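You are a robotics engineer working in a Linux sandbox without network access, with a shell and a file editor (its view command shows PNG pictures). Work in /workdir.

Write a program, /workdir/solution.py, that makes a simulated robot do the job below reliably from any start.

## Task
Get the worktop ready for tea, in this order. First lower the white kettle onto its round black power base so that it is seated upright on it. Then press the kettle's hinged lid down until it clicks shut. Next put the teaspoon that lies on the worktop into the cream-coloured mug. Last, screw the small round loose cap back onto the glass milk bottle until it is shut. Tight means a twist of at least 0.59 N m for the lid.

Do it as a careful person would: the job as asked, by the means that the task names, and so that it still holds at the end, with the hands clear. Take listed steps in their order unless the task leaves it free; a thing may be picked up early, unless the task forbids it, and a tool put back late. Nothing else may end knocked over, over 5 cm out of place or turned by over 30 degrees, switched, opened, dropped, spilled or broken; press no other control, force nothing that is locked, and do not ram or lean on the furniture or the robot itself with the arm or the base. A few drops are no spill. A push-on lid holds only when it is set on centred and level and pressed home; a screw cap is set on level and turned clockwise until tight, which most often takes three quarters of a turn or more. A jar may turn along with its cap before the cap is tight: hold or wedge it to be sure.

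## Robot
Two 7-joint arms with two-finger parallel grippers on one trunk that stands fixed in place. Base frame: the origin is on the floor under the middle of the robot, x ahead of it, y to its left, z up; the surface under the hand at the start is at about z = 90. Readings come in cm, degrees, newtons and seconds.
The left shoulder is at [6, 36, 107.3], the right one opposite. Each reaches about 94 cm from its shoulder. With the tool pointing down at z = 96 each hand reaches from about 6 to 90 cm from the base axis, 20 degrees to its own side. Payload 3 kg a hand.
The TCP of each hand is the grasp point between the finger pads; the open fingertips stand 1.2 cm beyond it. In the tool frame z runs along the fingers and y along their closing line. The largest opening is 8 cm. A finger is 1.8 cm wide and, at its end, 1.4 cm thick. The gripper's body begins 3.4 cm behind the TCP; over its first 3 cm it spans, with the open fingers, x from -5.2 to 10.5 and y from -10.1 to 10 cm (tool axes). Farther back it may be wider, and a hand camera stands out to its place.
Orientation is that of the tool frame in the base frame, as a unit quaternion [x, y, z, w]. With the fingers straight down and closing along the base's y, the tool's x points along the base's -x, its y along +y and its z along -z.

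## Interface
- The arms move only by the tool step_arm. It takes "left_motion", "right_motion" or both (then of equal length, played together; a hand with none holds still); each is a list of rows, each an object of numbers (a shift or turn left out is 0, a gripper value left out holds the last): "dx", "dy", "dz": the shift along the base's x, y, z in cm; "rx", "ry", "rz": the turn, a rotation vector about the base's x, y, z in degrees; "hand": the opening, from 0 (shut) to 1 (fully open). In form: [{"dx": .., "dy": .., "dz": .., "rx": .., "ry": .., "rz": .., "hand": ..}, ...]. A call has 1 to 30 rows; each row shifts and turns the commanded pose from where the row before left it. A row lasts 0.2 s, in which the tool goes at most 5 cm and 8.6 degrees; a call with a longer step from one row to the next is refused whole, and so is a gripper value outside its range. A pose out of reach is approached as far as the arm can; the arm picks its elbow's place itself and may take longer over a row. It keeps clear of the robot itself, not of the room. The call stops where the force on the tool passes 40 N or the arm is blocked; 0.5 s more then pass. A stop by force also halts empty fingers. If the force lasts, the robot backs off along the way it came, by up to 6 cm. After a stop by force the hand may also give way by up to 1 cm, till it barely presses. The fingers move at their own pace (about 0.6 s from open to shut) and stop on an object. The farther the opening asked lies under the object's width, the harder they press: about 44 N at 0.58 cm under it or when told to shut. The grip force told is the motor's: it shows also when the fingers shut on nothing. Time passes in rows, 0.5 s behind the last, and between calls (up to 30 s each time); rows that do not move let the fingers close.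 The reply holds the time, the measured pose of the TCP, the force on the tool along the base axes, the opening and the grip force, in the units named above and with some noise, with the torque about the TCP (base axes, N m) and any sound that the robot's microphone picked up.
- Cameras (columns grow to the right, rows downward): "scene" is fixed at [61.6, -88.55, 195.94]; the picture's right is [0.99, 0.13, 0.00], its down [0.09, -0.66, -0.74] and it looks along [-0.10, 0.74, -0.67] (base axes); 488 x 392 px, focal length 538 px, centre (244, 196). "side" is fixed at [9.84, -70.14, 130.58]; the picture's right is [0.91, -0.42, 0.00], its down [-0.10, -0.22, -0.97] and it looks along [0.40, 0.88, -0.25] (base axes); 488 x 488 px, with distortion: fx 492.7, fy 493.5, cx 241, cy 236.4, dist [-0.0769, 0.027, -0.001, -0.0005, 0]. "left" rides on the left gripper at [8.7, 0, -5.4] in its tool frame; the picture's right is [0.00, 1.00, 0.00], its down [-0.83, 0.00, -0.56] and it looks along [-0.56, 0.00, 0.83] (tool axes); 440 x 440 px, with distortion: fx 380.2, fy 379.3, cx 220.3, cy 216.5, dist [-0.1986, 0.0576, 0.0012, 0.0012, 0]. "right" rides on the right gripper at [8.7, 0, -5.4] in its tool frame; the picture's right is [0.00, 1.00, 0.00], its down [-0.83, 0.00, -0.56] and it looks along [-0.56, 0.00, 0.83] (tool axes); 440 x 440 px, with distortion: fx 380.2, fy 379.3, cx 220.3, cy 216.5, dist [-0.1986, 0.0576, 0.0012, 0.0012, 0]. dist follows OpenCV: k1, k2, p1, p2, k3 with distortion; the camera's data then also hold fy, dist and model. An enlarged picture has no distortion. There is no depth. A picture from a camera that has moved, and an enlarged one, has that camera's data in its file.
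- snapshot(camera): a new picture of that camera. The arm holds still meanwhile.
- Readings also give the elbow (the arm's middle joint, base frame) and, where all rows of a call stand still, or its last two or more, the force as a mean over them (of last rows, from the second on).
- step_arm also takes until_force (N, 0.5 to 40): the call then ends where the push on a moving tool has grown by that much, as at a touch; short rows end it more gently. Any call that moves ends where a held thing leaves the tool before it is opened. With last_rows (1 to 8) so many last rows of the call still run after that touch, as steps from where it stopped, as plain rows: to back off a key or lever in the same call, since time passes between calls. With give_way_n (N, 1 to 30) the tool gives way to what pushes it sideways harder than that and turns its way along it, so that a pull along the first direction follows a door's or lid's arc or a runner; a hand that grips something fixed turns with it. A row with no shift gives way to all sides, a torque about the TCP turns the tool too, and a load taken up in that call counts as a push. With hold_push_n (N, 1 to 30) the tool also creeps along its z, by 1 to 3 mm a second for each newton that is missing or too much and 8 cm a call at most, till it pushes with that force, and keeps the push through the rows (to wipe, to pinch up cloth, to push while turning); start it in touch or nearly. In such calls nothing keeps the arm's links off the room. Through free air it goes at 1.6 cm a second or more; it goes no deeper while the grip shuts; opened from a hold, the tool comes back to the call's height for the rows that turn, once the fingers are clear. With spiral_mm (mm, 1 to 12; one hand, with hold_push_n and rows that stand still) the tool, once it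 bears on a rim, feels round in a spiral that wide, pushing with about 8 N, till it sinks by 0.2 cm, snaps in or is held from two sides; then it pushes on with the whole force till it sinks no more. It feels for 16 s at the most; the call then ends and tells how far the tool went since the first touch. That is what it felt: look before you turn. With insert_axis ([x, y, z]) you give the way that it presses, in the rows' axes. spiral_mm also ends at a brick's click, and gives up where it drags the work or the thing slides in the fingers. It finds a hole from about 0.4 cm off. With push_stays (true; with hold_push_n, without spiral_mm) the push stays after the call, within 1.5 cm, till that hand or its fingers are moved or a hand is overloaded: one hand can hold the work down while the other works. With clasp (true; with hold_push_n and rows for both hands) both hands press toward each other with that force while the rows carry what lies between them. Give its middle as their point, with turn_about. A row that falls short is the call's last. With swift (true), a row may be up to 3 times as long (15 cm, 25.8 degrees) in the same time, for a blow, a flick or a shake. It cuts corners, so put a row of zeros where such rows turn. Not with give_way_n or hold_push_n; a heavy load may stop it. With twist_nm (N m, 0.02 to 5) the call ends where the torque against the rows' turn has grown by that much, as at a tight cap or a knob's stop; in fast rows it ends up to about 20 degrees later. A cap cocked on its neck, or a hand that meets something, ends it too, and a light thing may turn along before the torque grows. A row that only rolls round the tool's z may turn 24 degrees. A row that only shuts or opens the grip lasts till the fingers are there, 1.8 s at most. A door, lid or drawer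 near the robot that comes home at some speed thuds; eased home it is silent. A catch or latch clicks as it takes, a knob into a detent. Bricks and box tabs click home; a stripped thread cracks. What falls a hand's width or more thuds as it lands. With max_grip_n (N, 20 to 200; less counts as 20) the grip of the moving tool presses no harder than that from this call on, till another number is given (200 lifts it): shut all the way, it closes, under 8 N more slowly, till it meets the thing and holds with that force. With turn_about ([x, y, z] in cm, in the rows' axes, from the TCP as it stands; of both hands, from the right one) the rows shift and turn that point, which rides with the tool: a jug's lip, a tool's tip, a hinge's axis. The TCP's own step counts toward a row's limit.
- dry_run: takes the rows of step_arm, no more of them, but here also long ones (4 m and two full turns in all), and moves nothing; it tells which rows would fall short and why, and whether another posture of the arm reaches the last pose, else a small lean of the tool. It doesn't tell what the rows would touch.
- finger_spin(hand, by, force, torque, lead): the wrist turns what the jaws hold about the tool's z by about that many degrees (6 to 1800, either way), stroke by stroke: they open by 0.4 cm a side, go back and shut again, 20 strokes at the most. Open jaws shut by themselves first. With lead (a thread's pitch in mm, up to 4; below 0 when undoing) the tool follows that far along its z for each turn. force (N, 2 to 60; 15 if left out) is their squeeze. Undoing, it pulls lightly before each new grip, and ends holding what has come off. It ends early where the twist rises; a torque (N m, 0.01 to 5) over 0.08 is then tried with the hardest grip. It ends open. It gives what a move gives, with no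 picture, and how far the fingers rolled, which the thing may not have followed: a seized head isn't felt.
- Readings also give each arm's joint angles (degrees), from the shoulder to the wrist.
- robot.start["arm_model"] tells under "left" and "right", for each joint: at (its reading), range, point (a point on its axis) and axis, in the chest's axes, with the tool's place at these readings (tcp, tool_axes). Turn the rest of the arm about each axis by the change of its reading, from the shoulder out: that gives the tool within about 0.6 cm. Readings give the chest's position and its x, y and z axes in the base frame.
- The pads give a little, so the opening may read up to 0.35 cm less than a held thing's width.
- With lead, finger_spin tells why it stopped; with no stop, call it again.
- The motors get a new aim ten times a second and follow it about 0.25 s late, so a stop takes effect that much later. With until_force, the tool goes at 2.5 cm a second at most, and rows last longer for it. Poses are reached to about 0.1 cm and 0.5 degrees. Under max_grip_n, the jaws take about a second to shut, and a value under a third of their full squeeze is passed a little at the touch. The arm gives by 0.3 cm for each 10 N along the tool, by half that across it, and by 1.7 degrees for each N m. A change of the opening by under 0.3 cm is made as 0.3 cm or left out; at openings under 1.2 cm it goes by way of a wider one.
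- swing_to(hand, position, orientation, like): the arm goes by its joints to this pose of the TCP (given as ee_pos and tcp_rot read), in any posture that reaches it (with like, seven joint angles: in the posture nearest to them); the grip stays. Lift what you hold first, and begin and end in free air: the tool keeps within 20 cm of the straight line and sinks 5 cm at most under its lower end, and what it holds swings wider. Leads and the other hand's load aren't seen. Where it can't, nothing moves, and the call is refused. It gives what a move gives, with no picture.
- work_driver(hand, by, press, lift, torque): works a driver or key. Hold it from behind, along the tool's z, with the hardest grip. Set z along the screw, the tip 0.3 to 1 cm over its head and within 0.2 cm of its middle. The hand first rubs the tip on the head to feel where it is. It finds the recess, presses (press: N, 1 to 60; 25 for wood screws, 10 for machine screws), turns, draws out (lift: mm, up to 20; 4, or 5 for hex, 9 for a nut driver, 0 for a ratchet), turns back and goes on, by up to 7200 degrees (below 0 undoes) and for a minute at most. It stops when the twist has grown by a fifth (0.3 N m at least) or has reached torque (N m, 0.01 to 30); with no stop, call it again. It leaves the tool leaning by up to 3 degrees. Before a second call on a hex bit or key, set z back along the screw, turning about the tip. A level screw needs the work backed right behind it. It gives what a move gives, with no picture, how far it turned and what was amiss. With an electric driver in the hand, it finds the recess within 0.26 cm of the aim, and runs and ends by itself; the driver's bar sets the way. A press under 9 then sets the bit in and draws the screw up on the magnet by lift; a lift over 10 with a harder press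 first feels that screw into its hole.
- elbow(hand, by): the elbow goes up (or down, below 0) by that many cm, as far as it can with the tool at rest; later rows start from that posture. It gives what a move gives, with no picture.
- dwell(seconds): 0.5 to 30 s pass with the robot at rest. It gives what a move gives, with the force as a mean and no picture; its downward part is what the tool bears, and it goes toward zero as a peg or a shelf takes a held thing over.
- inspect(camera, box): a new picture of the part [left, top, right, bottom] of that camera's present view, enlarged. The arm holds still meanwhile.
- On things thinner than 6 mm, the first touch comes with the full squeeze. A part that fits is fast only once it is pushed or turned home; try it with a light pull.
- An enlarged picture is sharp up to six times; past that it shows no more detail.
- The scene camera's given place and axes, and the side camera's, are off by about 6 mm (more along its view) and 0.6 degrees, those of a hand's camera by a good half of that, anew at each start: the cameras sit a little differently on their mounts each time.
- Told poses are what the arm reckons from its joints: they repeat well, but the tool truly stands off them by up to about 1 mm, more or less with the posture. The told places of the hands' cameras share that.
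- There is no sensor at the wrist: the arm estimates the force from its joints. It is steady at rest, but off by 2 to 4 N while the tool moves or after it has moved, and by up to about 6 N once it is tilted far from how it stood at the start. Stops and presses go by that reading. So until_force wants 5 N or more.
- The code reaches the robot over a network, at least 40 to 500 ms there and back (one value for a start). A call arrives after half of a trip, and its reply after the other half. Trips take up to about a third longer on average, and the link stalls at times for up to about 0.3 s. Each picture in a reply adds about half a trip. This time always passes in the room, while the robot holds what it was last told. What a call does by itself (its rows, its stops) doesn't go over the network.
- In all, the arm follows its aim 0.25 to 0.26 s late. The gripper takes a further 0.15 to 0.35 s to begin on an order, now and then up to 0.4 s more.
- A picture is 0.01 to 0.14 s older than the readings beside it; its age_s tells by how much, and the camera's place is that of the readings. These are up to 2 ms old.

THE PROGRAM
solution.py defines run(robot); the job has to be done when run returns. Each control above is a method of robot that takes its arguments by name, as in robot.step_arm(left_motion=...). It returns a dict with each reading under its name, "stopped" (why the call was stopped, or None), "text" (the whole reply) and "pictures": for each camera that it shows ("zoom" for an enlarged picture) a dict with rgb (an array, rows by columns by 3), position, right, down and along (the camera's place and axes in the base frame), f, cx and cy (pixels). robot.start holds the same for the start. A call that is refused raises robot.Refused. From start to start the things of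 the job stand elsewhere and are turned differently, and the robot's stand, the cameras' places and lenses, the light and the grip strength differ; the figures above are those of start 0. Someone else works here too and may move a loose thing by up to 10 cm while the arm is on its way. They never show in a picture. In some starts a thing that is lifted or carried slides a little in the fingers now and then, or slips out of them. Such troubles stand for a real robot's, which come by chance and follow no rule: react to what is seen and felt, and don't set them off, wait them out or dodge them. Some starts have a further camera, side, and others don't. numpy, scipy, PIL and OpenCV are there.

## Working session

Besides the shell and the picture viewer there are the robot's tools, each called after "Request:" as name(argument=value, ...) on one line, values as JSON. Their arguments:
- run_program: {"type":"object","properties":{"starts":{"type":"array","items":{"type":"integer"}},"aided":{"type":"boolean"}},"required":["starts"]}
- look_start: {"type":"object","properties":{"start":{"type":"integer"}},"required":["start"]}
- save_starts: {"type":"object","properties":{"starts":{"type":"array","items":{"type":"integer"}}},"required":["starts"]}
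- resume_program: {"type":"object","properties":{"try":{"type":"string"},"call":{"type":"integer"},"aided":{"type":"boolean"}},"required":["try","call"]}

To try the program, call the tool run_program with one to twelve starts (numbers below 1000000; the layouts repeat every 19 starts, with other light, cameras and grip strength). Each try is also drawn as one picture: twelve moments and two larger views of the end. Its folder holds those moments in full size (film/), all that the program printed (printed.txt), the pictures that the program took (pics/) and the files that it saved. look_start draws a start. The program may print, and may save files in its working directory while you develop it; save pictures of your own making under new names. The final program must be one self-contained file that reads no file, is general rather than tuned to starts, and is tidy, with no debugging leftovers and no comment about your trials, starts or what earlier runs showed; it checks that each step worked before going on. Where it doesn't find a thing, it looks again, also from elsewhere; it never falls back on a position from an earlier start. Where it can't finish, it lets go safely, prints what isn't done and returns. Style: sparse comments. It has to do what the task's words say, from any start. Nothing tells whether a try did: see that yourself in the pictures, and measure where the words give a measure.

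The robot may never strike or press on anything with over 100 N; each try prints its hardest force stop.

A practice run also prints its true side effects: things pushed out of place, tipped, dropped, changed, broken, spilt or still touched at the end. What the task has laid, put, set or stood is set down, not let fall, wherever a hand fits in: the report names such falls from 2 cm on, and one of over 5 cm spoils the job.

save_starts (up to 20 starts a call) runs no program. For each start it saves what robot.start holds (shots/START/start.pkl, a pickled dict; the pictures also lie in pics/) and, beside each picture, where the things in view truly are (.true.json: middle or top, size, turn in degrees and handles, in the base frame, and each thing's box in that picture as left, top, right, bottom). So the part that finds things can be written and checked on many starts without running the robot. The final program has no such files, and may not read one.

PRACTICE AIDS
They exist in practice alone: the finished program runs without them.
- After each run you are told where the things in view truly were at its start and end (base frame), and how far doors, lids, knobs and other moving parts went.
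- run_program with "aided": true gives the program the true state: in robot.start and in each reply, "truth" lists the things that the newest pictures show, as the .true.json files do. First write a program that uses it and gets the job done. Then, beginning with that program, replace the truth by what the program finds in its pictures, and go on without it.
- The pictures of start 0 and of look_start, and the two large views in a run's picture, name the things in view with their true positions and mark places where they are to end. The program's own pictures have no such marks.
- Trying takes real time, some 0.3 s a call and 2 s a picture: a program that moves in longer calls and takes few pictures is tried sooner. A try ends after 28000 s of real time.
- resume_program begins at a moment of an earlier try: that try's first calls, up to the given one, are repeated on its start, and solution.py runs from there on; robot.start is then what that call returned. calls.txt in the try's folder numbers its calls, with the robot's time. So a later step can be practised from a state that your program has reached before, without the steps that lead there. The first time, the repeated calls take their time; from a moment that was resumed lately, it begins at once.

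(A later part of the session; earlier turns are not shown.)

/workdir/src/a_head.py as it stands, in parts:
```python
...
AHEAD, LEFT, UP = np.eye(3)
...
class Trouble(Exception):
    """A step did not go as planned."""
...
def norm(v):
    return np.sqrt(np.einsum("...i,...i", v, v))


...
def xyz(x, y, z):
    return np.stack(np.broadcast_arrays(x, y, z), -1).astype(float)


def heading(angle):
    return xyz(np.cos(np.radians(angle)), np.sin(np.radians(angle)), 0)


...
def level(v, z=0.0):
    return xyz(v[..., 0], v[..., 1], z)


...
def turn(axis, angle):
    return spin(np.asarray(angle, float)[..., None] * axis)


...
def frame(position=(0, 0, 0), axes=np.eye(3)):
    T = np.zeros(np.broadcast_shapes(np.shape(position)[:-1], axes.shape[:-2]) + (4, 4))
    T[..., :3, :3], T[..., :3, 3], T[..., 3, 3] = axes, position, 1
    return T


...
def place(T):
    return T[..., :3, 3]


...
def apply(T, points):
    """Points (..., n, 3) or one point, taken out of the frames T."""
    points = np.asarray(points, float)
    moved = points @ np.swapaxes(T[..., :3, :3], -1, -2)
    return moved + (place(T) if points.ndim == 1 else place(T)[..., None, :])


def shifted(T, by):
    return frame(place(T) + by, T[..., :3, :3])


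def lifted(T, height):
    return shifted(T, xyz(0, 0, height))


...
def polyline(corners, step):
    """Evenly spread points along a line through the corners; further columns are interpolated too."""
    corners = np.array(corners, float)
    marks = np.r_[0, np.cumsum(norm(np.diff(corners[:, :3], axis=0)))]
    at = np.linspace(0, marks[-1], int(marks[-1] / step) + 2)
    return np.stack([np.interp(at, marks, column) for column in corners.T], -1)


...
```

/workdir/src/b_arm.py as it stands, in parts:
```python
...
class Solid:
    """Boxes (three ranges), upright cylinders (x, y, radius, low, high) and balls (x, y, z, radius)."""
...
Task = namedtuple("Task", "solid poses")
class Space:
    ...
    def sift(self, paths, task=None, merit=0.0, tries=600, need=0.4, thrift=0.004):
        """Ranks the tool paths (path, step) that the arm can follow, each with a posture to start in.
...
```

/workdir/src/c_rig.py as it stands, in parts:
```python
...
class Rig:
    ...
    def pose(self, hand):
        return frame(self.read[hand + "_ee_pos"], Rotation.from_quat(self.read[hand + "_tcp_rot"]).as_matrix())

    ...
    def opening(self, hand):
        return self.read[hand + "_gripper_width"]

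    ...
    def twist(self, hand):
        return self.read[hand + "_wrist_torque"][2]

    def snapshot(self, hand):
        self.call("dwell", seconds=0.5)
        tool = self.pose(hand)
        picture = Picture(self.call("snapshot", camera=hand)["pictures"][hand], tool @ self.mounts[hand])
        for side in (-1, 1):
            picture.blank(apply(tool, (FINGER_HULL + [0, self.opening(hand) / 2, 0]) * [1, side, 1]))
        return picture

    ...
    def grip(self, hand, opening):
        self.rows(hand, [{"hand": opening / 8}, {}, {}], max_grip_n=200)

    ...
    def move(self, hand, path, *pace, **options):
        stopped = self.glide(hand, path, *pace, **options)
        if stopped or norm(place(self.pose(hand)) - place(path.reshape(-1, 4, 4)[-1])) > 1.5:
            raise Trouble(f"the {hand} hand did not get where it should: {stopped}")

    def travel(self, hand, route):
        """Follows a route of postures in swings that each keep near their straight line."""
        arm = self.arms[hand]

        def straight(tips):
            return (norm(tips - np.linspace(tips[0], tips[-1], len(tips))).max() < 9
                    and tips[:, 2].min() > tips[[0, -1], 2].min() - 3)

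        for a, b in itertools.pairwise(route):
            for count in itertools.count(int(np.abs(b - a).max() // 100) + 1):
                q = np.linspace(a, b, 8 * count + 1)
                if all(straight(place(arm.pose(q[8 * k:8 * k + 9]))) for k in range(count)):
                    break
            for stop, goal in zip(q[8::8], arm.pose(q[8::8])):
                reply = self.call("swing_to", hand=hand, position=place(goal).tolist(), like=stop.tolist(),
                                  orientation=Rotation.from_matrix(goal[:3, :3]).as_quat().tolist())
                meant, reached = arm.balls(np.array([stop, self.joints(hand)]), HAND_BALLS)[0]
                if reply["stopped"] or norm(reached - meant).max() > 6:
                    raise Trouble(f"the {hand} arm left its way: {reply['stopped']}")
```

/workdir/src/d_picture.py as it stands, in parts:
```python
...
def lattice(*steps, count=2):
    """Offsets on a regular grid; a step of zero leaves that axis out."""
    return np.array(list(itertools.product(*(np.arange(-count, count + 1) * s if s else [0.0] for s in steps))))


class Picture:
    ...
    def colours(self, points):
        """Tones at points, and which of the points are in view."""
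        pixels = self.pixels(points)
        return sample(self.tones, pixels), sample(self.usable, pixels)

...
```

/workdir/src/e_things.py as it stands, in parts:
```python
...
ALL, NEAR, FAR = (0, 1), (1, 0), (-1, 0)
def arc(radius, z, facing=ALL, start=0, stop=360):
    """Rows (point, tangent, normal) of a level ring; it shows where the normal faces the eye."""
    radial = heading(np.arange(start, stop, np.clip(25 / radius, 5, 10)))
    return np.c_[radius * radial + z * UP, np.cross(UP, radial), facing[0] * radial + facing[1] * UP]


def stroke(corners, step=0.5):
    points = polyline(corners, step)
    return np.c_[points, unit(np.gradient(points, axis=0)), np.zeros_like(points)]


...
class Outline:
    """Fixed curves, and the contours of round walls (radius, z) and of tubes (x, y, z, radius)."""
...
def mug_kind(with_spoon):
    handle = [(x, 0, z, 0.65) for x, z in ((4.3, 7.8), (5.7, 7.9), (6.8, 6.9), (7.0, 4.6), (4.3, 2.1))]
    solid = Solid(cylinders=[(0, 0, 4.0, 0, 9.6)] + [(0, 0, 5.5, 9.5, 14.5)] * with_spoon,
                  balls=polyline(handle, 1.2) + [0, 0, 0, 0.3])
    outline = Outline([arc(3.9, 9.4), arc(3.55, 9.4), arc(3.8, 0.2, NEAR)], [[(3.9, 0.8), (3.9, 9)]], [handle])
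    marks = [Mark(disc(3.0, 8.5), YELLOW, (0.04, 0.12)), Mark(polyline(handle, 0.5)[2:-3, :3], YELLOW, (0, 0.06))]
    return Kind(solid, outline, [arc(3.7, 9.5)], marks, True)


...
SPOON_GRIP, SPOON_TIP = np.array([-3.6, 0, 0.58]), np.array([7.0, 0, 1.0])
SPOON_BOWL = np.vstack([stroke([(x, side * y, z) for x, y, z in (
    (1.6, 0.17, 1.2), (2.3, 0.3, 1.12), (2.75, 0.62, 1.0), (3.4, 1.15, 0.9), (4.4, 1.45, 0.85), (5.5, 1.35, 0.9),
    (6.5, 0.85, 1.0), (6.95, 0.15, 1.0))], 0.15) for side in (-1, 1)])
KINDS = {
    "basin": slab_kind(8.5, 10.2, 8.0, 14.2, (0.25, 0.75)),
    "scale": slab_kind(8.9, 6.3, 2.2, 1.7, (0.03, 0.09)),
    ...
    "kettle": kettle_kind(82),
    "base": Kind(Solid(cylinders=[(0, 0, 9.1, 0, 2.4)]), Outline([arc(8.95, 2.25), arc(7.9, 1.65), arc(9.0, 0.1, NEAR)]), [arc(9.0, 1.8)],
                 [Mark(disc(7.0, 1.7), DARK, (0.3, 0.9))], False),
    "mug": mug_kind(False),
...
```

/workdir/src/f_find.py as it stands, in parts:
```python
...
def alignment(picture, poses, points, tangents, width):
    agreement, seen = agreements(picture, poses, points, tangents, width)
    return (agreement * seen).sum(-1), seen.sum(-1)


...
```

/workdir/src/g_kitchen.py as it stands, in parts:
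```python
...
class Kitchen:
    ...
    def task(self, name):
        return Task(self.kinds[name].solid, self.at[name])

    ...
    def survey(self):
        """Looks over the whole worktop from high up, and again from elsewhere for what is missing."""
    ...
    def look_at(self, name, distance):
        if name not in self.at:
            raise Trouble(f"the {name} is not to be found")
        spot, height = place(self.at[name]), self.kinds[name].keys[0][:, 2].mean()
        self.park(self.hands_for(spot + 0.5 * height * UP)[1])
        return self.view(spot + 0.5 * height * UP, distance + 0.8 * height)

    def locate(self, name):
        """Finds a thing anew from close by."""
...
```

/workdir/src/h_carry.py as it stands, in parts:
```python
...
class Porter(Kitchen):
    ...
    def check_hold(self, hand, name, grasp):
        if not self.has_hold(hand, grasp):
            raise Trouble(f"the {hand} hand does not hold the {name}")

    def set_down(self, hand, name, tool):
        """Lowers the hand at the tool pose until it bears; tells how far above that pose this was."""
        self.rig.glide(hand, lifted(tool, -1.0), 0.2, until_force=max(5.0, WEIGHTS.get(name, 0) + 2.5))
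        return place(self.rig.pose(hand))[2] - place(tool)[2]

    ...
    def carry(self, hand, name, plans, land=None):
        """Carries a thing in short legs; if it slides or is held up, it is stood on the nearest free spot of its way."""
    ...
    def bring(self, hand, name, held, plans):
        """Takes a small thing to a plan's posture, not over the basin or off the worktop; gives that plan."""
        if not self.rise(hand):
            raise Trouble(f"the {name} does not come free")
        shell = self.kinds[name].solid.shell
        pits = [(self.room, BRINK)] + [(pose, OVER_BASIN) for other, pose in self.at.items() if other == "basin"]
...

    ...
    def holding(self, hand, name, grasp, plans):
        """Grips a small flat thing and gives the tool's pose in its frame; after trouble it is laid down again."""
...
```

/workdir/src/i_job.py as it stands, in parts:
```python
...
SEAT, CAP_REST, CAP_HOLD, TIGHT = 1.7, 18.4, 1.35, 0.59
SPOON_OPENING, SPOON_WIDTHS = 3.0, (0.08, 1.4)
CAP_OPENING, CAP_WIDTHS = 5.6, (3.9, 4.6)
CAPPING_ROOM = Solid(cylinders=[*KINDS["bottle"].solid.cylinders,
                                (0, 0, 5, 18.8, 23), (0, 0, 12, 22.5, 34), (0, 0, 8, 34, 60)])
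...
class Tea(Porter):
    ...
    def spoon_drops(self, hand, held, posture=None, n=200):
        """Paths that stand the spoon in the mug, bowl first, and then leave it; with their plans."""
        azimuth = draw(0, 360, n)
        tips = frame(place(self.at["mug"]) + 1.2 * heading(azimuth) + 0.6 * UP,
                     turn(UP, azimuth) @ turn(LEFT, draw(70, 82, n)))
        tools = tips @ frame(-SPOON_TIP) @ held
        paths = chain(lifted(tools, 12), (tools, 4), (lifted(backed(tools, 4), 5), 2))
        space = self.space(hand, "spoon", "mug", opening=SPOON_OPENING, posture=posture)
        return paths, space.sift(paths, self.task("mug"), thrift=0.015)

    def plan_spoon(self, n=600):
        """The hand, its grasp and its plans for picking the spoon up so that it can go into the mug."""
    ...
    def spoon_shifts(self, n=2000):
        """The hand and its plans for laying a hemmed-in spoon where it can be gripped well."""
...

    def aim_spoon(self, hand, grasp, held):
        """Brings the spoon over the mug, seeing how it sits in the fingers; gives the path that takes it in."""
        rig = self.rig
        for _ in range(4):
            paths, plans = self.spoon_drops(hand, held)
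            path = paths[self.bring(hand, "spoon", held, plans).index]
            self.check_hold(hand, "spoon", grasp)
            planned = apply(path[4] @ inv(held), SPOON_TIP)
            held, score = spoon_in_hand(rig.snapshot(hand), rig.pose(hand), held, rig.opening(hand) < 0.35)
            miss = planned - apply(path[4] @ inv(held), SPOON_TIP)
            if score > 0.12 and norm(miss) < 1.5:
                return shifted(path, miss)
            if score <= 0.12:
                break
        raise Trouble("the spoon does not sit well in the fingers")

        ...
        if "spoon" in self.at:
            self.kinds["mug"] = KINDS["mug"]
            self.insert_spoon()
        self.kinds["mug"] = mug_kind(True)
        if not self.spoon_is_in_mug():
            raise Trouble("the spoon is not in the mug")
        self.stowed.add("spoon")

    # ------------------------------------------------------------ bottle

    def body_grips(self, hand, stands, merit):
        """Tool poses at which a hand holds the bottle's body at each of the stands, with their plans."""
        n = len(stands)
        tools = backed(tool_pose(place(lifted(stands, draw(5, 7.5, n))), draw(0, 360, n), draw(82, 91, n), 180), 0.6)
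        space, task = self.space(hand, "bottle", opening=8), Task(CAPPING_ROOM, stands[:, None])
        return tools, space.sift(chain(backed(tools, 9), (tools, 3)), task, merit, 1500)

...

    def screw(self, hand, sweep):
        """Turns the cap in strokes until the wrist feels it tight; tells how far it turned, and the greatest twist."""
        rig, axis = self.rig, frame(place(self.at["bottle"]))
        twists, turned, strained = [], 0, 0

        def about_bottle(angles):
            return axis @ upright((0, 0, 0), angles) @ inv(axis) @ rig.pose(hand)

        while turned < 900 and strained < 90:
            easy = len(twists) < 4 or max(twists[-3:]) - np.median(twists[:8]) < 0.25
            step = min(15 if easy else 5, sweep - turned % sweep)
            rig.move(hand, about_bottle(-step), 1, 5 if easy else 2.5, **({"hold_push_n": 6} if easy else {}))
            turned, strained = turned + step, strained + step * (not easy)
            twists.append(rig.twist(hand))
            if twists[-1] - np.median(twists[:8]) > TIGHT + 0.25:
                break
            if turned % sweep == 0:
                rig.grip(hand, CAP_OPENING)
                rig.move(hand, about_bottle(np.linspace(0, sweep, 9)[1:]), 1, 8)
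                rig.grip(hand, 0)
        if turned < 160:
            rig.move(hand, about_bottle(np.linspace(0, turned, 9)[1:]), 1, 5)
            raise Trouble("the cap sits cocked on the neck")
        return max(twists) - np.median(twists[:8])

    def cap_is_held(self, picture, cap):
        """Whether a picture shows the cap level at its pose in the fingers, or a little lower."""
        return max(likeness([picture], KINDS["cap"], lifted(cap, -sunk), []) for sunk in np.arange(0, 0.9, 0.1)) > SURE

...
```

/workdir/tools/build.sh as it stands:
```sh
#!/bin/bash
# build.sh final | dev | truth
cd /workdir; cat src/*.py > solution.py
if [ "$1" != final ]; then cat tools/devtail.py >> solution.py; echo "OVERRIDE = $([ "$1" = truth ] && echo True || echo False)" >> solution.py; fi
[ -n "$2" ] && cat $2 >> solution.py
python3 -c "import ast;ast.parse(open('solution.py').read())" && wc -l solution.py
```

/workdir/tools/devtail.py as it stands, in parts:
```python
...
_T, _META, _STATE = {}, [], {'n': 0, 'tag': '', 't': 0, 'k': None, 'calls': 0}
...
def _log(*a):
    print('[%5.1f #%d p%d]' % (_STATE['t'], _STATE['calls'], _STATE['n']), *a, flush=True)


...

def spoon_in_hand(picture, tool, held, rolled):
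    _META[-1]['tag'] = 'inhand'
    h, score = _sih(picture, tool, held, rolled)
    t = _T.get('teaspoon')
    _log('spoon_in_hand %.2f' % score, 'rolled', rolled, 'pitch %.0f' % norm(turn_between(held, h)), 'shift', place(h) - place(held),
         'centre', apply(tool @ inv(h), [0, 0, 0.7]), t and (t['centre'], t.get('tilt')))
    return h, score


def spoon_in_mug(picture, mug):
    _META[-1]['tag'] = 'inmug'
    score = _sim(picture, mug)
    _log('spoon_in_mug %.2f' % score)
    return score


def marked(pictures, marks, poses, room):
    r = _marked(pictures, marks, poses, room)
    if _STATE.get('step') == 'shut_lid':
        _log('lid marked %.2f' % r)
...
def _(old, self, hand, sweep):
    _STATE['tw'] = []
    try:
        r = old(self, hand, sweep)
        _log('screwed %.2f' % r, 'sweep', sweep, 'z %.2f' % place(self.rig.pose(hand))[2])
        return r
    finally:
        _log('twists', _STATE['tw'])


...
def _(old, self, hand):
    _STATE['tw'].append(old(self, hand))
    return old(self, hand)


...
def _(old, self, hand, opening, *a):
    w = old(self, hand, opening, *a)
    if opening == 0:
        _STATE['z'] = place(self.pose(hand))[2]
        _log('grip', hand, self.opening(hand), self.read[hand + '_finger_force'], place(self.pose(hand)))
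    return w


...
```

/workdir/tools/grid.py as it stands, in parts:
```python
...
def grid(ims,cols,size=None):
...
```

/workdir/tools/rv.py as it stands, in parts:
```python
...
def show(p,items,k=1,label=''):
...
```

```bash
cd /workdir; cp -r src old/src_025; python3 - <<'E'
import re
def sub(f,a,b,n=1):
    s=open(f).read(); assert s.count(a)>=1,(f,a); open(f,'w').write(s.replace(a,b) if n==0 else s.replace(a,b,n))
def between(f,a,b,new):
    s=open(f).read(); i=s.index(a); j=s.index(b,i) if b else len(s); open(f,'w').write(s[:i]+new+s[j:])

sub('src/e_things.py','''    solid = Solid(cylinders=[(0, 0, 4.0, 0, 9.6)] + [(0, 0, 5.5, 9.5, 14.5)] * with_spoon,
                  balls=polyline(handle, 1.2) + [0, 0, 0, 0.3])
''','''    spoon_room = [(*point, 0.45) for r, z in ((4.5, 11), (5.2, 13.5)) for point in arc(r, z)[::4, :3]]
    solid = Solid(cylinders=[(0, 0, 4.0, 0, 9.6)],
                  balls=[*polyline(handle, 1.2) + [0, 0, 0, 0.3], *spoon_room * with_spoon])
''')
sub('src/e_things.py','''KINDS = {
''','''SPOON_KEEL = stroke([(x, 0, z) for x, z in (
    (1.6, 1.12), (2.1, 1.0), (2.45, 0.65), (2.9, 0.33), (3.6, 0.08), (4.6, 0), (5.7, 0.15), (6.95, 0.95))], 0.06)
KINDS = {
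''')
sub('src/e_things.py','''Outline([arc(8.95, 2.25), arc(7.9, 1.65), arc(9.0, 0.1, NEAR)]), [arc(9.0, 1.8)],
                 [Mark''','''Outline([arc(8.95, 2.25), arc(7.9, 1.65), arc(9.0, 0.1, NEAR)]),
                 [arc(9.0, 1.8)], [Mark''')
between('src/f_find.py','def spoon_in_hand',None,'''def spoon_in_hand(picture, tool, held, rolled):
    """The tool's pose in the frame of a spoon that may have swivelled and slid in the pads, and how sure that is."""
    pitches, slides = (grid.ravel() for grid in np.meshgrid(np.arange(-10, 90, 2.0), np.arange(-0.4, 2.1, 0.2)))
    helds, scores = frame(xyz(-slides, 0, 0)) @ held @ frame(axes=turn(LEFT, pitches)), []
    curves = np.vstack([SPOON_BOWL] + [SPOON_KEEL] * rolled)
    for roll in (-90, 90) if rolled else (0,):
        lying = frame(SPOON_GRIP, turn(AHEAD, roll) @ turn(LEFT, 7 * rolled)) @ frame(-SPOON_GRIP)
        total, seen = alignment(picture, tool @ inv(helds) @ lying, curves[:, :3], curves[:, 3:6], 1.4)
        scores.append(total / (seen + 12))
    scores = np.max(scores, 0)
    return helds[np.argmax(scores - 0.01 * np.minimum(np.abs(pitches / 5) + np.abs(slides / 0.5), 4))], scores.max()


def spoon_in_mug(picture, mug):
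    """How much the mug's light rim is darkened at some spot, as by a spoon that leans across it."""
    rings = lattice(0.15, 0.15, 0, count=3)[:, None] + 3.72 * heading(np.arange(0, 360, 2.0)) + 9.5 * UP
    rim = max(picture.colours(apply(mug, rings))[0][..., 0], key=np.mean)
    return (ndimage.grey_closing(rim, 15, mode="wrap") - rim).max()
''')
sub('src/c_rig.py','''    def travel(self''','''    def roll(self, hand, angle, pace, **options):
        """Turns the tool about the upright through its TCP, and gives way a little to a push from the side."""
        tool, push = self.pose(hand), level(np.array(self.read[hand + "_force"]))
        axes = turn(UP, np.linspace(0, angle, 9)[1:]) @ tool[:3, :3]
        self.move(hand, frame(place(tool) + 0.008 * push, axes), 1.0, pace, **options)

    def travel(self''')
f='src/i_job.py'
sub(f,'''CAPPING_ROOM =''','''MUG_ROOM = Solid(cylinders=[*KINDS["mug"].solid.cylinders, (0, 0, 4.8, 0, 6)], balls=KINDS["mug"].solid.balls)
CAPPING_ROOM =''')
sub(f,'space.sift(paths, self.task("mug"), thrift=0.015)','space.sift(paths, Task(MUG_ROOM, self.at["mug"]), thrift=0.015)')
between(f,'    def aim_spoon','    # ------------------------------------------------------------ bottle','''    def see_spoon(self, hand, held):
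        """The tool's pose in the frame of the spoon that it holds, or None if the spoon's bowl does not show."""
        rig = self.rig
        held, score = spoon_in_hand(rig.snapshot(hand), rig.pose(hand), held, rig.opening(hand) < 0.35)
        return held if score > 0.17 else None

    def aim_spoon(self, hand, grasp, held):
        """Brings the spoon over the mug; gives the path that takes it in, and how it sits in the fingers."""
        for _ in range(4):
            paths, plans = self.spoon_drops(hand, held)
            path = paths[self.bring(hand, "spoon", held, plans).index]
            self.check_hold(hand, "spoon", grasp)
            planned, held = apply(path[4] @ inv(held), SPOON_TIP), self.see_spoon(hand, held)
            if held is None:
                break
            miss = planned - apply(path[4] @ inv(held), SPOON_TIP)
            if norm(miss) < 0.9:
                return shifted(path, miss), held
        raise Trouble("the spoon does not sit well in the fingers")

    def insert_spoon(self):
        rig = self.rig
        self.locate("spoon")
        choice = self.plan_spoon()
        if not choice:
            hand, plans = self.spoon_shifts()
            self.carry(hand, "spoon", plans)
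            self.locate("spoon")
            choice = self.plan_spoon()
        if not choice:
            raise Trouble("there is no way to get the spoon into the mug")
        hand, grasp, picks = choice
        with self.holding(hand, "spoon", grasp, picks) as held:
            path, held = self.aim_spoon(hand, grasp, held)
            rig.move(hand, np.array([path[0], lifted(path[4], 1.5)]), 1.0, until_force=6)
            if self.see_spoon(hand, held) is not None:
                raise Trouble("the spoon's bowl still shows, so it is not in the mug")
            if self.set_down(hand, "spoon", path[4]) < -0.9:
                raise Trouble("the mug's bottom is not to be felt")
            rig.grip(hand, SPOON_OPENING)
            rig.move(hand, path[5:], 1.0, ease=2)

    def put_spoon(self):
        self.at.pop("spoon", None)
        self.survey()
        self.locate("mug")
        if "spoon" in self.at:
            self.kinds["mug"] = KINDS["mug"]
            self.insert_spoon()
        self.kinds["mug"] = mug_kind(True)
        if not any(spoon_in_mug(self.look_at("mug", distance), self.at["mug"]) > 0.4 for distance in (24, 20, 28)):
            raise Trouble("the spoon is not in the mug")
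        self.stowed.add("spoon")

''')
between(f,'    def screw(self','    def cap_is_held','''    def screw(self, hand, sweep):
        """Turns the cap in strokes until the wrist feels it tight; tells the greatest twist that it took."""
        rig, twists = self.rig, []

        def strain(readings):
            return max(readings) - np.median(twists[:8]) if readings else 0.0

        for attempt in range(6):
            turned = strained = 0
            while turned < sweep and strained < 40 and strain(twists) < TIGHT + 0.25:
                easy = strain(twists[-3:]) < 0.3
                step = min(15 if easy else 5, sweep - turned)
                rig.roll(hand, -step, 5 if easy else 2.5, **({"hold_push_n": 6} if easy else {}))
                turned, strained = turned + step, strained + step * (not easy)
                twists.append(rig.twist(hand))
            if attempt == 0 and turned < 160:
                rig.roll(hand, turned, 5)
                raise Trouble("the cap sits cocked on the neck")
            if strain(twists) > TIGHT + 0.15:
                break
            rig.grip(hand, CAP_OPENING)
            rig.roll(hand, turned, 8)
            rig.grip(hand, 0)
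        return strain(twists)

''')
f='tools/devtail.py'
sub(f,'''        _log('screwed %.2f' % r, 'sweep', sweep, 'z %.2f' % place(self.rig.pose(hand))[2])
        return r
    finally:
        _log('twists', _STATE['tw'])
''','''        _log('screwed %.2f' % r, 'sweep', sweep, place(self.rig.pose(hand)))
        _STATE['after'] = 1
        return r
    finally:
        _log('twists', *['%.0f' % (100 * t) for t in _STATE['tw']])
        _log('sides', *['%.0f' % t for t in _STATE['side']])
''')
sub(f,"    _STATE['tw'] = []\n","    _STATE['tw'], _STATE['side'] = [], []\n")
sub(f,"    _STATE['tw'].append(old(self, hand))\n","    _STATE['tw'].append(old(self, hand))\n    _STATE['side'].append(np.hypot(*self.read[hand + '_force'][:2]))\n")
sub(f,"    if opening == 0:\n","    if _STATE.pop('after', 0):\n        _log('let go', self.read[hand + '_wrist_torque'], self.read[hand + '_force'])\n    if opening == 0:\n")
E
tools/build.sh dev; grep -n "spoon_is_in_mug\|\.task(" src/* tools/*.py; export OMP_NUM_THREADS=1; (python3 tools/plan.py 0 1 2 3 4 5 6 7 8 9 > exp/p1.txt 2>&1 &  python3 tools/plan.py 10 11 12 13 14 15 16 17 18 > exp/p2.txt 2>&1; wait); cat exp/p1.txt exp/p2.txt | cut -c1-220
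```

```text
1984 solution.py
src/i_job.py:249:        return grasp, space.sift(chain(lifted(tools, 10), (tools, 3)), self.task("cap"), thrift=0.015)
0 | seat 0 turn 53 4.0 2.1 lift [1 1 1 1 1 1 1 1 1 1 1 1] seat 222 1.4 lift [1 1 1 1 1 1 4 4 4 4 4 4] 55s | reseat 659 lid 438 209 | spoon right 5.5 way 68/3 13s | cap right [14.  8. 14. 12.  8. 11.  7.  6.] ('right', 23
1 | seat 0 turn 48 4.0 2.0 lift [1 1 1 1 1 1 1 1 1 1 1 1] seat 89 0.6 lift [1 1 1 1 1 1 4 4 4 4 4 4] 60s | reseat 263 lid 337 199 | spoon right 5.5 way 70/4 11s | cap left [ 9.  9. 10. 10. 10.  8.  9. -0.] ('left', 331, 
2 | seat 0 turn 341 4.0 2.5 lift [1 1 1 1 1 1 1 1 1 1 1 1] seat 212 1.9 lift [1 1 1 1 1 1 1 4 4 4 4 4] 61s | reseat 457 lid 508 394 | spoon right 3.8 way 66/3 12s | cap right [14.  9.  8. 14. 13.  9.  7. 13.] ('right', 1
3 | seat 0 turn 32 4.0 2.2 lift [1 1 1 1 1 1 1 1 1 1 1 1] seat 168 1.7 lift [1 1 1 1 1 1 4 4 4 4 4 4] 61s | reseat 400 lid 320 183 | spoon right 5.3 way 47/4 10s | cap left [12. 12. 14. 14. 14.  9.  9. 10.] ('right', 260
4 | seat 123 -1.4 lift [1 1 4 4 4 4 4 4 4 4 4 4] 11s | reseat 505 lid 485 326 | spoon right 4.2 way 128/3 10s | cap right [12.  6.  8. 10. 10. -2.  9.  8.] ('right', 204, 'lift [1 1 1 1 1 1 1 1 1 1 1 1]') sweep 160 way 4
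5 | seat 0 turn 67 4.0 -3.8 lift [4 4 1 1 1 1 1 1 1 1 1 1] seat 64 -1.1 lift [1 1 1 1 1 1 1 4 4 4 4 4] 34s | reseat 0 lid 748 658 | spoon left 5.6 way 64/3 10s | cap right [13. 11.  8.  9. 12.  8. 10. 13.] ('left', 287, 
6 | seat 0 turn 419 4.0 3.9 lift [1 1 1 1 1 1 1 1 1 1 1 1] seat 76 -0.5 lift [1 1 1 1 1 1 4 4 4 4 4 4] 52s | reseat 439 lid 189 262 | spoon right 5.5 way 74/3 9s | cap left [14. 13.  7. 12. 13.  9. 15. 14.] ('right', 351
7 | seat 296 0.1 lift [1 1 4 4 4 4 4 4 4 4 4 4] 15s | reseat 614 lid 194 21 | SHIFT right 731 3.6 spoon right 5.5 way 78/4 14s | cap left [16. 15. 14. 14. 14. 10. 13. 13.] None sweep 260 way 80/5 23s
8 | seat 0 turn 27 4.0 2.5 lift [1 1 1 1 1 1 1 1 1 1 1 1] seat 116 1.5 lift [1 1 1 1 1 1 1 4 4 4 4 4] 26s | reseat 226 lid 408 214 | spoon left 5.1 way 54/4 6s | cap left [13.  8.  8. 11. 13. 13. 13. 11.] ('right', 334, 
9 | seat 374 1.3 lift [1 1 1 1 1 1 1 4 4 4 4 4] 7s | reseat 637 lid 189 58 | spoon right 4.6 way 68/4 6s | cap left [15. 14. 13. 13. 13. 12.  6. 12.] ('left', 354, 'lift [1 1 1 1 1 1 1 1 1 1 1 1]') sweep 260 way 92/4 21s
10 | seat 352 1.6 lift [1 1 1 1 1 1 1 4 4 4 4 4] 15s | reseat 527 lid 261 62 | spoon left 5.4 way 100/4 13s | cap left [14. 11. 16. 11. 11. 11. 13. 12.] ('right', 616, 'lift [1 1 1 1 1 1 1 1 1 1 1 1]') sweep 260 way 64/3
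11 | seat 0 turn 92 4.0 1.7 lift [1 1 1 1 1 1 1 1 1 1 1 1] seat 337 0.4 lift [1 1 1 1 1 1 1 4 4 4 4 4] 48s | reseat 377 lid 96 84 | spoon right 5.6 way 67/5 11s | cap right [13. 12. 15. 13. 11. 15. 14. 14.] ('right', 241
12 | seat 0 turn 192 4.0 3.7 lift [1 1 1 1 1 1 1 1 1 1 1 1] seat 200 1.6 lift [1 1 1 1 1 1 4 4 4 4 4 4] 64s | reseat 334 lid 165 137 | spoon right 3.6 way 62/3 11s | cap right [11. 13.  7. 14. 10. 12. 10.  8.] ('left', 1
13 | seat 203 1.7 lift [1 1 1 1 1 1 4 4 4 4 4 4] 14s | reseat 595 lid 84 165 | spoon right 5.7 way 67/3 7s | cap left [12. 10. -0. 15.  9.  9.  8.  8.] ('right', 257, 'lift [1 1 1 1 1 1 1 1 1 1 1 1]') sweep 160 way 19/4 
14 | seat 0 turn 164 4.0 3.3 lift [1 1 1 1 1 1 1 1 1 1 1 1] seat 54 -0.7 lift [1 1 1 4 4 4 4 4 4 4 4 4] 39s | reseat 513 lid 324 231 | SHIFT right 319 0.2 spoon left 5.3 way 72/4 14s | cap left [11. 14. 12. 12. 11. 13. 1
15 | seat 208 1.3 lift [1 1 1 1 1 1 1 4 4 4 4 4] 13s | reseat 334 lid 799 447 | spoon left 3.1 way 124/2 6s | cap right [11. 15. 12. 14. 14. 13. 14. 14.] ('left', 488, 'lift [1 1 1 1 1 1 1 1 1 1 1 1]') sweep 310 way 88/5
16 | seat 128 0.5 lift [1 1 1 1 1 4 4 4 4 4 4 4] 9s | reseat 817 lid 305 228 | spoon left 2.8 way 81/4 14s | cap left [ 5. 12. 12. 12. 12. 11. 10. 10.] ('left', 147, 'lift [1 1 1 1 1 1 1 1 1 1 1 1]') sweep 260 way 78/4 4
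17 | seat 234 1.3 lift [1 1 1 1 1 1 1 4 4 4 4 4] 13s | reseat 660 lid 389 363 | spoon left 5.5 way 78/5 13s | cap left [12. 13. 11. 11. 11.  9. 11.  6.] ('right', 282, 'lift [1 1 1 1 1 1 1 1 1 1 1 1]') sweep 260 way 36/3
18 | seat 263 -11.0 lift [8 8 8 8 8 8 8 8 8 8 8 8] 11s | reseat 262 lid 302 237 | spoon left 4.8 way 55/4 6s | cap right [20. 20. 20. 20. 16. 20. 20. 19.] None sweep 310 way 73/3 13s
```

```bash
cd /workdir; tools/build.sh dev; grep -c "def roll" solution.py; grep -n "def see_spoon" solution.py; pgrep -af plan.py
```

```text
1984 solution.py
1
1496:    def see_spoon(self, hand, held):
```

Request:
run_program(starts=[11,12,13,14,15,16,17,18], aided=true)

```text
start 11: the program ran to its end; ended at 595 s after 310 calls; force stops 0; side effects: none; picture: runs/026_start11/film.png
truly, at the start (base frame, cm): kettle middle [52.1, 36.8, 99.8], turned 112.0 degrees; kettle base top [98.2, 47.1, 91.7], turned -145.0 degrees; kettle lid middle [51.2, 38.8, 115.6], turned to 81.8 degrees (shut 0.0, open 82.0); teaspoon middle [50.1, -10.4, 90.7], turned -97.0 degrees; mug middle [62.1, 10.0, 94.7], turned -74.0 degrees; glass milk bottle middle [82.2, -8.8, 99.4], turned -117.0 degrees; kettle switch middle [60.1, 42.7, 92.2], turned to 0.0 degrees (shut 0.0, open 14.0)
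truly, at the end (base frame, cm): kettle middle [97.2, 44.3, 101.4], turned -102.0 degrees; kettle base top [98.2, 47.1, 91.7], turned -145.0 degrees; kettle lid middle [97.8, 47.0, 111.5], turned to -0.0 degrees (shut 0.0, open 82.0); teaspoon middle [62.2, 13.8, 97.1], turned -108.0 degrees; mug middle [62.1, 10.0, 94.7], turned -74.0 degrees; glass milk bottle middle [82.5, -9.4, 99.4], turned -121.0 degrees
truly, parts that move: kettle lid turns from 0 (shut) to 82 (open) degrees: 81.8 at the start, -0 to 82 on the way, -0 at the end; kettle switch turns from 0 (shut) to 14 (open) degrees: 0 at the start, 0 to 0 on the way, 0 at the end; dial turns from 0 (shut) to 355 (open) degrees: 0 at the start, 0 to 0 on the way, 0 at the end; kitchen scale tare button slides from 0 (shut) to 2 (open) mm: -0 at the start, -0 to -0 on the way, -0 at the end; top drawer slides from 0 (shut) to 475 (open) mm: 0 at the start, 0 to 0 on the way, 0 at the end; second drawer slides from 0 (shut) to 475 (open) mm: 0 at the start, 0 to 0 on the way, 0 at the end; third drawer slides from 0 (shut) to 475 (open) mm: 0 at the start, 0 to 0 on the way, 0 at the end; left crockery cupboard door turns from 0 (shut) to 108 (open) degrees: 0 at the start, 0 to 0 on the way, 0 at the end
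All done.

start 12: the program ran to its end; ended at 623 s after 354 calls; force stops 0; side effects: none; picture: runs/026_start12/film.png
truly, at the start (base frame, cm): kettle middle [56.4, 31.7, 99.8], turned 76.0 degrees; kettle base top [95.8, 41.3, 91.7], turned -33.0 degrees; kettle lid middle [56.9, 33.9, 115.6], turned to 81.8 degrees (shut 0.0, open 82.0); teaspoon middle [55.2, -5.8, 90.7], turned -173.0 degrees; mug middle [70.1, 5.6, 94.7], turned 175.0 degrees; glass milk bottle middle [78.9, -4.8, 99.4], turned 162.0 degrees; lid middle [60.0, -12.0, 90.6], turned -90.0 degrees
truly, at the end (base frame, cm): kettle middle [95.6, 37.7, 101.4], turned -93.0 degrees; kettle base top [95.8, 41.3, 91.7], turned -33.0 degrees; kettle lid middle [95.8, 40.5, 111.5], turned to -0.0 degrees (shut 0.0, open 82.0); teaspoon middle [73.9, 4.4, 97.1], turned 151.0 degrees; mug middle [70.1, 5.6, 94.7], turned 175.0 degrees; glass milk bottle middle [79.6, -3.1, 99.4], turned 162.0 degrees
truly, parts that move: kettle lid turns from 0 (shut) to 82 (open) degrees: 81.8 at the start, -0 to 81.9 on the way, -0 at the end; dial turns from 0 (shut) to 355 (open) degrees: 0 at the start, 0 to 0 on the way, 0 at the end; kitchen scale tare button slides from 0 (shut) to 2 (open) mm: -0 at the start, -0 to -0 on the way, -0 at the end; kettle switch turns from 0 (shut) to 14 (open) degrees: 0 at the start, 0 to 0 on the way, 0 at the end; top drawer slides from 0 (shut) to 475 (open) mm: 0 at the start, 0 to 0 on the way, 0 at the end; second drawer slides from 0 (shut) to 475 (open) mm: 0 at the start, 0 to 0 on the way, 0 at the end; left crockery cupboard door turns from 0 (shut) to 108 (open) degrees: 0 at the start, 0 to 0 on the way, 0 at the end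; third drawer slides from 0 (shut) to 475 (open) mm: 0 at the start, 0 to 0 on the way, 0 at the end
cap_bottle: there is no way to turn the cap
All done.

start 13: the program ran to its end; ended at 720 s after 379 calls; force stops 0; side effects: kettle tipped; kettle was dropped, not set down; kettle was let fall 43 cm into its place; picture: runs/026_start13/film.png
truly, at the start (base frame, cm): kettle middle [52.4, 41.2, 99.8], turned -62.0 degrees; kettle base top [92.6, 44.6, 91.7], turned 120.0 degrees; kettle lid middle [53.4, 39.3, 115.6], turned to 81.8 degrees (shut 0.0, open 82.0); teaspoon middle [48.8, -25.5, 90.7], turned 142.0 degrees; mug middle [59.3, 8.7, 94.7], turned -114.0 degrees; glass milk bottle middle [82.8, 0.5, 99.4], turned -81.0 degrees; kettle switch middle [44.9, 34.6, 92.2], turned to 0.0 degrees (shut 0.0, open 14.0)
truly, at the end (base frame, cm): kettle middle [64.6, 38.5, 100.2], turned 10.0 degrees; kettle base top [100.3, 47.7, 91.7], turned 93.0 degrees; kettle lid middle [65.4, 28.5, 97.4], turned to 0.0 degrees (shut 0.0, open 82.0); teaspoon middle [48.8, -25.5, 90.7], turned 142.0 degrees; mug middle [59.3, 8.7, 94.7], turned -114.0 degrees; glass milk bottle middle [82.8, 0.5, 99.4], turned -81.0 degrees
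truly, parts that move: kettle lid turns from 0 (shut) to 82 (open) degrees: 81.8 at the start, -0 to 81.9 on the way, 0 at the end; kettle switch turns from 0 (shut) to 14 (open) degrees: 0 at the start, 0 to 0.1 on the way, 0 at the end; dial turns from 0 (shut) to 355 (open) degrees: 0 at the start, 0 to 1 on the way, 1 at the end; kitchen scale tare button slides from 0 (shut) to 2 (open) mm: -0 at the start, -0 to -0 on the way, -0 at the end; left crockery cupboard door turns from 0 (shut) to 108 (open) degrees: 0 at the start, 0 to 0 on the way, 0 at the end
seat_kettle: the kettle is no longer where it was
seat_kettle: the left arm left its way: stopped (left hand): the held thing left the tool; the comma
seat_kettle: the kettle is no longer where it was
seat_kettle: the kettle is no longer where it was
seat_kettle: the kettle is no longer where it was
seat_kettle: the kettle is no longer where it was
seat_kettle: the kettle is no longer where it was
seat_kettle: the kettle is no longer where it was
Not done: seat the kettle on its base; shut the kettle's lid; put the teaspoon into the mug; screw t

start 14: the program ran to its end; ended at 699 s after 376 calls; force stops 0; side effects: none; picture: runs/026_start14/film.png
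truly, at the start (base frame, cm): kettle middle [46.7, 49.4, 99.8], turned 70.0 degrees; kettle base top [93.8, 44.9, 91.7], turned -11.0 degrees; kettle lid middle [47.4, 51.5, 115.6], turned to 81.8 degrees (shut 0.0, open 82.0); teaspoon middle [57.6, -2.3, 90.7], turned -152.0 degrees; mug middle [54.2, 8.1, 94.7], turned -178.0 degrees; glass milk bottle middle [74.1, 0.6, 99.4], turned 130.0 degrees; crockery cupboard light button middle [83.4, 2.0, 140.6], slid to -0.0 (shut 0.0, open 0.2)
truly, at the end (base frame, cm): kettle middle [93.8, 41.9, 101.4], turned -87.0 degrees; kettle base top [93.8, 44.9, 91.7], turned -11.0 degrees; kettle lid middle [93.7, 44.7, 111.5], turned to -0.0 degrees (shut 0.0, open 82.0); teaspoon middle [56.2, 10.1, 96.9], turned -100.0 degrees; mug middle [54.2, 8.1, 94.7], turned -178.0 degrees; glass milk bottle middle [74.1, 0.8, 99.4], turned 130.0 degrees
truly, parts that move: kettle lid turns from 0 (shut) to 82 (open) degrees: 81.8 at the start, -0 to 82 on the way, -0 at the end; crockery cupboard light button slides from 0 (shut) to 2 (open) mm: -0 at the start, -0 to -0 on the way, -0 at the end; dial turns from 0 (shut) to 355 (open) degrees: 0 at the start, 0 to 0 on the way, 0 at the end; kettle switch turns from 0 (shut) to 14 (open) degrees: 0 at the start, 0 to 0 on the way, 0 at the end; kitchen scale tare button slides from 0 (shut) to 2 (open) mm: -0 at the start, -0 to -0 on the way, -0 at the end; top drawer slides from 0 (shut) to 475 (open) mm: 0 at the start, 0 to 0 on the way, 0 at the end
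put_spoon: the right hand does not hold the spoon
All done.

start 15: the program ran to its end; ended at 565 s after 320 calls; force stops 0; side effects: none; picture: runs/026_start15/film.png
truly, at the start (base frame, cm): kettle middle [13.9, 70.7, 99.8], turned 20.0 degrees; kettle base top [47.0, 103.3, 91.7], turned -161.0 degrees; kettle lid middle [15.9, 71.6, 115.6], turned to 81.8 degrees (shut 0.0, open 82.0); teaspoon middle [45.0, 33.6, 90.7], turned -143.0 degrees; mug middle [38.4, 48.0, 94.7], turned -147.0 degrees; glass milk bottle middle [63.1, 50.4, 99.4], turned -143.0 degrees
truly, at the end (base frame, cm): kettle middle [49.4, 101.4, 101.4], turned -33.0 degrees; kettle base top [47.0, 103.3, 91.7], turned -161.0 degrees; kettle lid middle [47.0, 103.0, 111.5], turned to -0.0 degrees (shut 0.0, open 82.0); teaspoon middle [40.8, 47.1, 97.0], turned 114.0 degrees; mug middle [38.4, 48.0, 94.7], turned -147.0 degrees; glass milk bottle middle [63.1, 50.4, 99.4], turned -149.0 degrees
truly, parts that move: kettle lid turns from 0 (shut) to 82 (open) degrees: 81.8 at the start, -0 to 81.9 on the way, -0 at the end; dial turns from 0 (shut) to 355 (open) degrees: 0 at the start, 0 to 0 on the way, 0 at the end; kitchen scale tare button slides from 0 (shut) to 2 (open) mm: -0 at the start, -0 to -0 on the way, -0 at the end; left crockery cupboard door turns from 0 (shut) to 108 (open) degrees: 0 at the start, 0 to 0 on the way, 0 at the end; kettle switch turns from 0 (shut) to 14 (open) degrees: 0 at the start, 0 to 0 on the way, 0 at the end; top drawer slides from 0 (shut) to 475 (open) mm: 0 at the start, 0 to 0 on the way, 0 at the end; dishwasher program dial turns from 0 (shut) to 240 (open) degrees: 0 at the start, 0 to 0 on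 the way, 0 at the end; second drawer slides from 0 (shut) to 475 (open) mm: 0 at the start, 0 to 0 on the way, 0 at the end
put_spoon: the spoon is no longer where it was
All done.

start 16: the program ran to its end; ended at 700 s after 471 calls; force stops 0; side effects: none; picture: runs/026_start16/film.png
truly, at the start (base frame, cm): kettle middle [44.4, 37.1, 99.8], turned 43.0 degrees; kettle base top [83.7, 36.5, 91.7], turned 176.0 degrees; kettle lid middle [45.9, 38.7, 115.6], turned to 81.8 degrees (shut 0.0, open 82.0); teaspoon middle [42.4, -10.1, 90.7], turned 4.0 degrees; mug middle [39.8, 4.0, 94.7], turned -152.0 degrees; glass milk bottle middle [65.9, -9.5, 99.4], turned -168.0 degrees; crockery cupboard light button middle [78.4, -3.0, 140.6], slid to -0.0 (shut 0.0, open 0.2); kettle switch middle [52.8, 31.7, 92.2], turned to 0.0 degrees (shut 0.0, open 14.0)
truly, at the end (base frame, cm): kettle middle [84.0, 33.3, 101.4], turned -86.0 degrees; kettle base top [83.7, 36.5, 91.7], turned 176.0 degrees; kettle lid middle [83.9, 36.1, 111.5], turned to -0.0 degrees (shut 0.0, open 82.0); teaspoon middle [30.7, -7.0, 88.3], turned 9.0 degrees; mug middle [39.8, 4.0, 94.7], turned -152.0 degrees; glass milk bottle middle [65.9, -9.5, 99.4], turned -168.0 degrees
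truly, parts that move: kettle lid turns from 0 (shut) to 82 (open) degrees: 81.8 at the start, -0 to 81.8 on the way, -0 at the end; crockery cupboard light button slides from 0 (shut) to 2 (open) mm: -0 at the start, -0 to -0 on the way, -0 at the end; kettle switch turns from 0 (shut) to 14 (open) degrees: 0 at the start, 0 to 0 on the way, 0 at the end; dial turns from 0 (shut) to 355 (open) degrees: 0 at the start, 0 to 0 on the way, 0 at the end; kitchen scale tare button slides from 0 (shut) to 2 (open) mm: -0 at the start, -0 to -0 on the way, -0 at the end; top drawer slides from 0 (shut) to 475 (open) mm: 0 at the start, 0 to 0 on the way, 0 at the end; left crockery cupboard door turns from 0 (shut) to 108 (open) degrees: 0 at the start, 0 to 0 on the way, 0 at the end
put_spoon: the spoon does not come free
put_spoon: the left arm left its way: stopped (left hand): the held thing left the tool; the command
put_spoon: the spoon is no longer where it was
put_spoon: the spoon is not in the mug
put_spoon: the spoon is no longer where it was
put_spoon: the spoon is not in the mug
put_spoon: the spoon is not in the mug
put_spoon: the spoon is not in the mug
Not done: put the teaspoon into the mug; screw the cap onto the bottle

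start 17: the program ran to its end; ended at 924 s after 445 calls; force stops 0; side effects: none; picture: runs/026_start17/film.png
truly, at the start (base frame, cm): kettle middle [43.4, 36.3, 99.8], turned -4.0 degrees; kettle base top [94.5, 41.4, 91.7], turned 133.0 degrees; kettle lid middle [45.6, 36.2, 115.6], turned to 81.8 degrees (shut 0.0, open 82.0); teaspoon middle [44.8, -7.4, 90.7], turned 48.0 degrees; mug middle [46.3, 6.6, 94.7], turned 77.0 degrees; glass milk bottle middle [69.9, -4.6, 99.4], turned -118.0 degrees; kettle switch middle [45.2, 26.5, 92.2], turned to 0.0 degrees (shut 0.0, open 14.0)
truly, at the end (base frame, cm): kettle middle [94.5, 38.6, 101.4], turned -87.0 degrees; kettle base top [94.5, 41.4, 91.7], turned 133.0 degrees; kettle lid middle [94.4, 41.4, 111.5], turned to -0.0 degrees (shut 0.0, open 82.0); teaspoon middle [43.7, 3.8, 97.2], turned 30.0 degrees; mug middle [46.3, 6.5, 94.7], turned 75.0 degrees; glass milk bottle middle [70.3, -3.7, 99.4], turned -117.0 degrees
truly, parts that move: kettle lid turns from 0 (shut) to 82 (open) degrees: 81.8 at the start, -0 to 81.8 on the way, -0 at the end; kettle switch turns from 0 (shut) to 14 (open) degrees: 0 at the start, 0 to 0 on the way, 0 at the end; dial turns from 0 (shut) to 355 (open) degrees: 0 at the start, 0 to 0 on the way, 0 at the end; kitchen scale tare button slides from 0 (shut) to 2 (open) mm: -0 at the start, -0 to -0 on the way, -0 at the end; top drawer slides from 0 (shut) to 475 (open) mm: 0 at the start, 0 to 0 on the way, 0 at the end; second drawer slides from 0 (shut) to 475 (open) mm: 0 at the start, 0 to 0 on the way, 0 at the end; left crockery cupboard door turns from 0 (shut) to 108 (open) degrees: 0 at the start, 0 to 0 on the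 way, 0 at the end; third drawer slides from 0 (shut) to 475 (open) mm: 0 at the start, 0 to 0 on the way, 0 at the end
put_spoon: the spoon does not sit well in the fingers
put_spoon: the spoon is not in the mug
All done.

start 18: the program ran to its end; ended at 1016 s after 513 calls; force stops 0; side effects: kettle tipped; cream mug tipped; kettle base was pushed out of place; cream mug was pushed out of place; kettle was dropped, not set down; kettle was let fall 20 cm into its place; picture: runs/026_start18/film.png
truly, at the start (base frame, cm): kettle middle [49.7, 35.3, 99.8], turned -90.0 degrees; kettle base top [95.4, 52.1, 91.7], turned 37.0 degrees; kettle lid middle [49.8, 33.2, 115.6], turned to 81.8 degrees (shut 0.0, open 82.0); teaspoon middle [72.3, 2.1, 90.7], turned 45.0 degrees; mug middle [64.9, 36.1, 94.7], turned 97.0 degrees; glass milk bottle middle [45.1, 8.0, 99.4], turned 86.0 degrees; lid middle [55.0, -12.0, 90.6], turned -90.0 degrees; kettle switch middle [40.1, 32.9, 92.2], turned to 0.0 degrees (shut 0.0, open 14.0)
truly, at the end (base frame, cm): kettle middle [47.8, 49.6, 98.4], turned 160.0 degrees; kettle base top [100.4, 52.9, 91.7], turned 14.0 degrees; kettle lid middle [53.1, 58.3, 96.1], turned to -0.0 degrees (shut 0.0, open 82.0); teaspoon middle [72.3, 2.1, 90.7], turned 45.0 degrees; mug middle [86.3, 50.4, 93.1], turned -160.0 degrees; glass milk bottle middle [45.1, 8.0, 99.4], turned 86.0 degrees
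truly, parts that move: kettle lid turns from 0 (shut) to 82 (open) degrees: 81.8 at the start, -0 to 81.9 on the way, -0 at the end; kettle switch turns from 0 (shut) to 14 (open) degrees: 0 at the start, 0 to 0 on the way, 0 at the end; dial turns from 0 (shut) to 355 (open) degrees: 0 at the start, 0 to 0 on the way, 0 at the end; kitchen scale tare button slides from 0 (shut) to 2 (open) mm: -0 at the start, -0 to -0 on the way, -0 at the end; left crockery cupboard door turns from 0 (shut) to 108 (open) degrees: 0 at the start, 0 to 0 on the way, 0 at the end
seat_kettle: the base's recess is not to be felt
seat_kettle: the left hand did not get where it should: None
seat_kettle: the kettle is no longer where it was
seat_kettle: the kettle is no longer where it was
seat_kettle: the kettle is no longer where it was
seat_kettle: the kettle is no longer where it was
seat_kettle: the kettle is no longer where it was
seat_kettle: the kettle is no longer where it was
Not done: seat the kettle on its base; shut the kettle's lid; put the teaspoon into the mug; screw t
```

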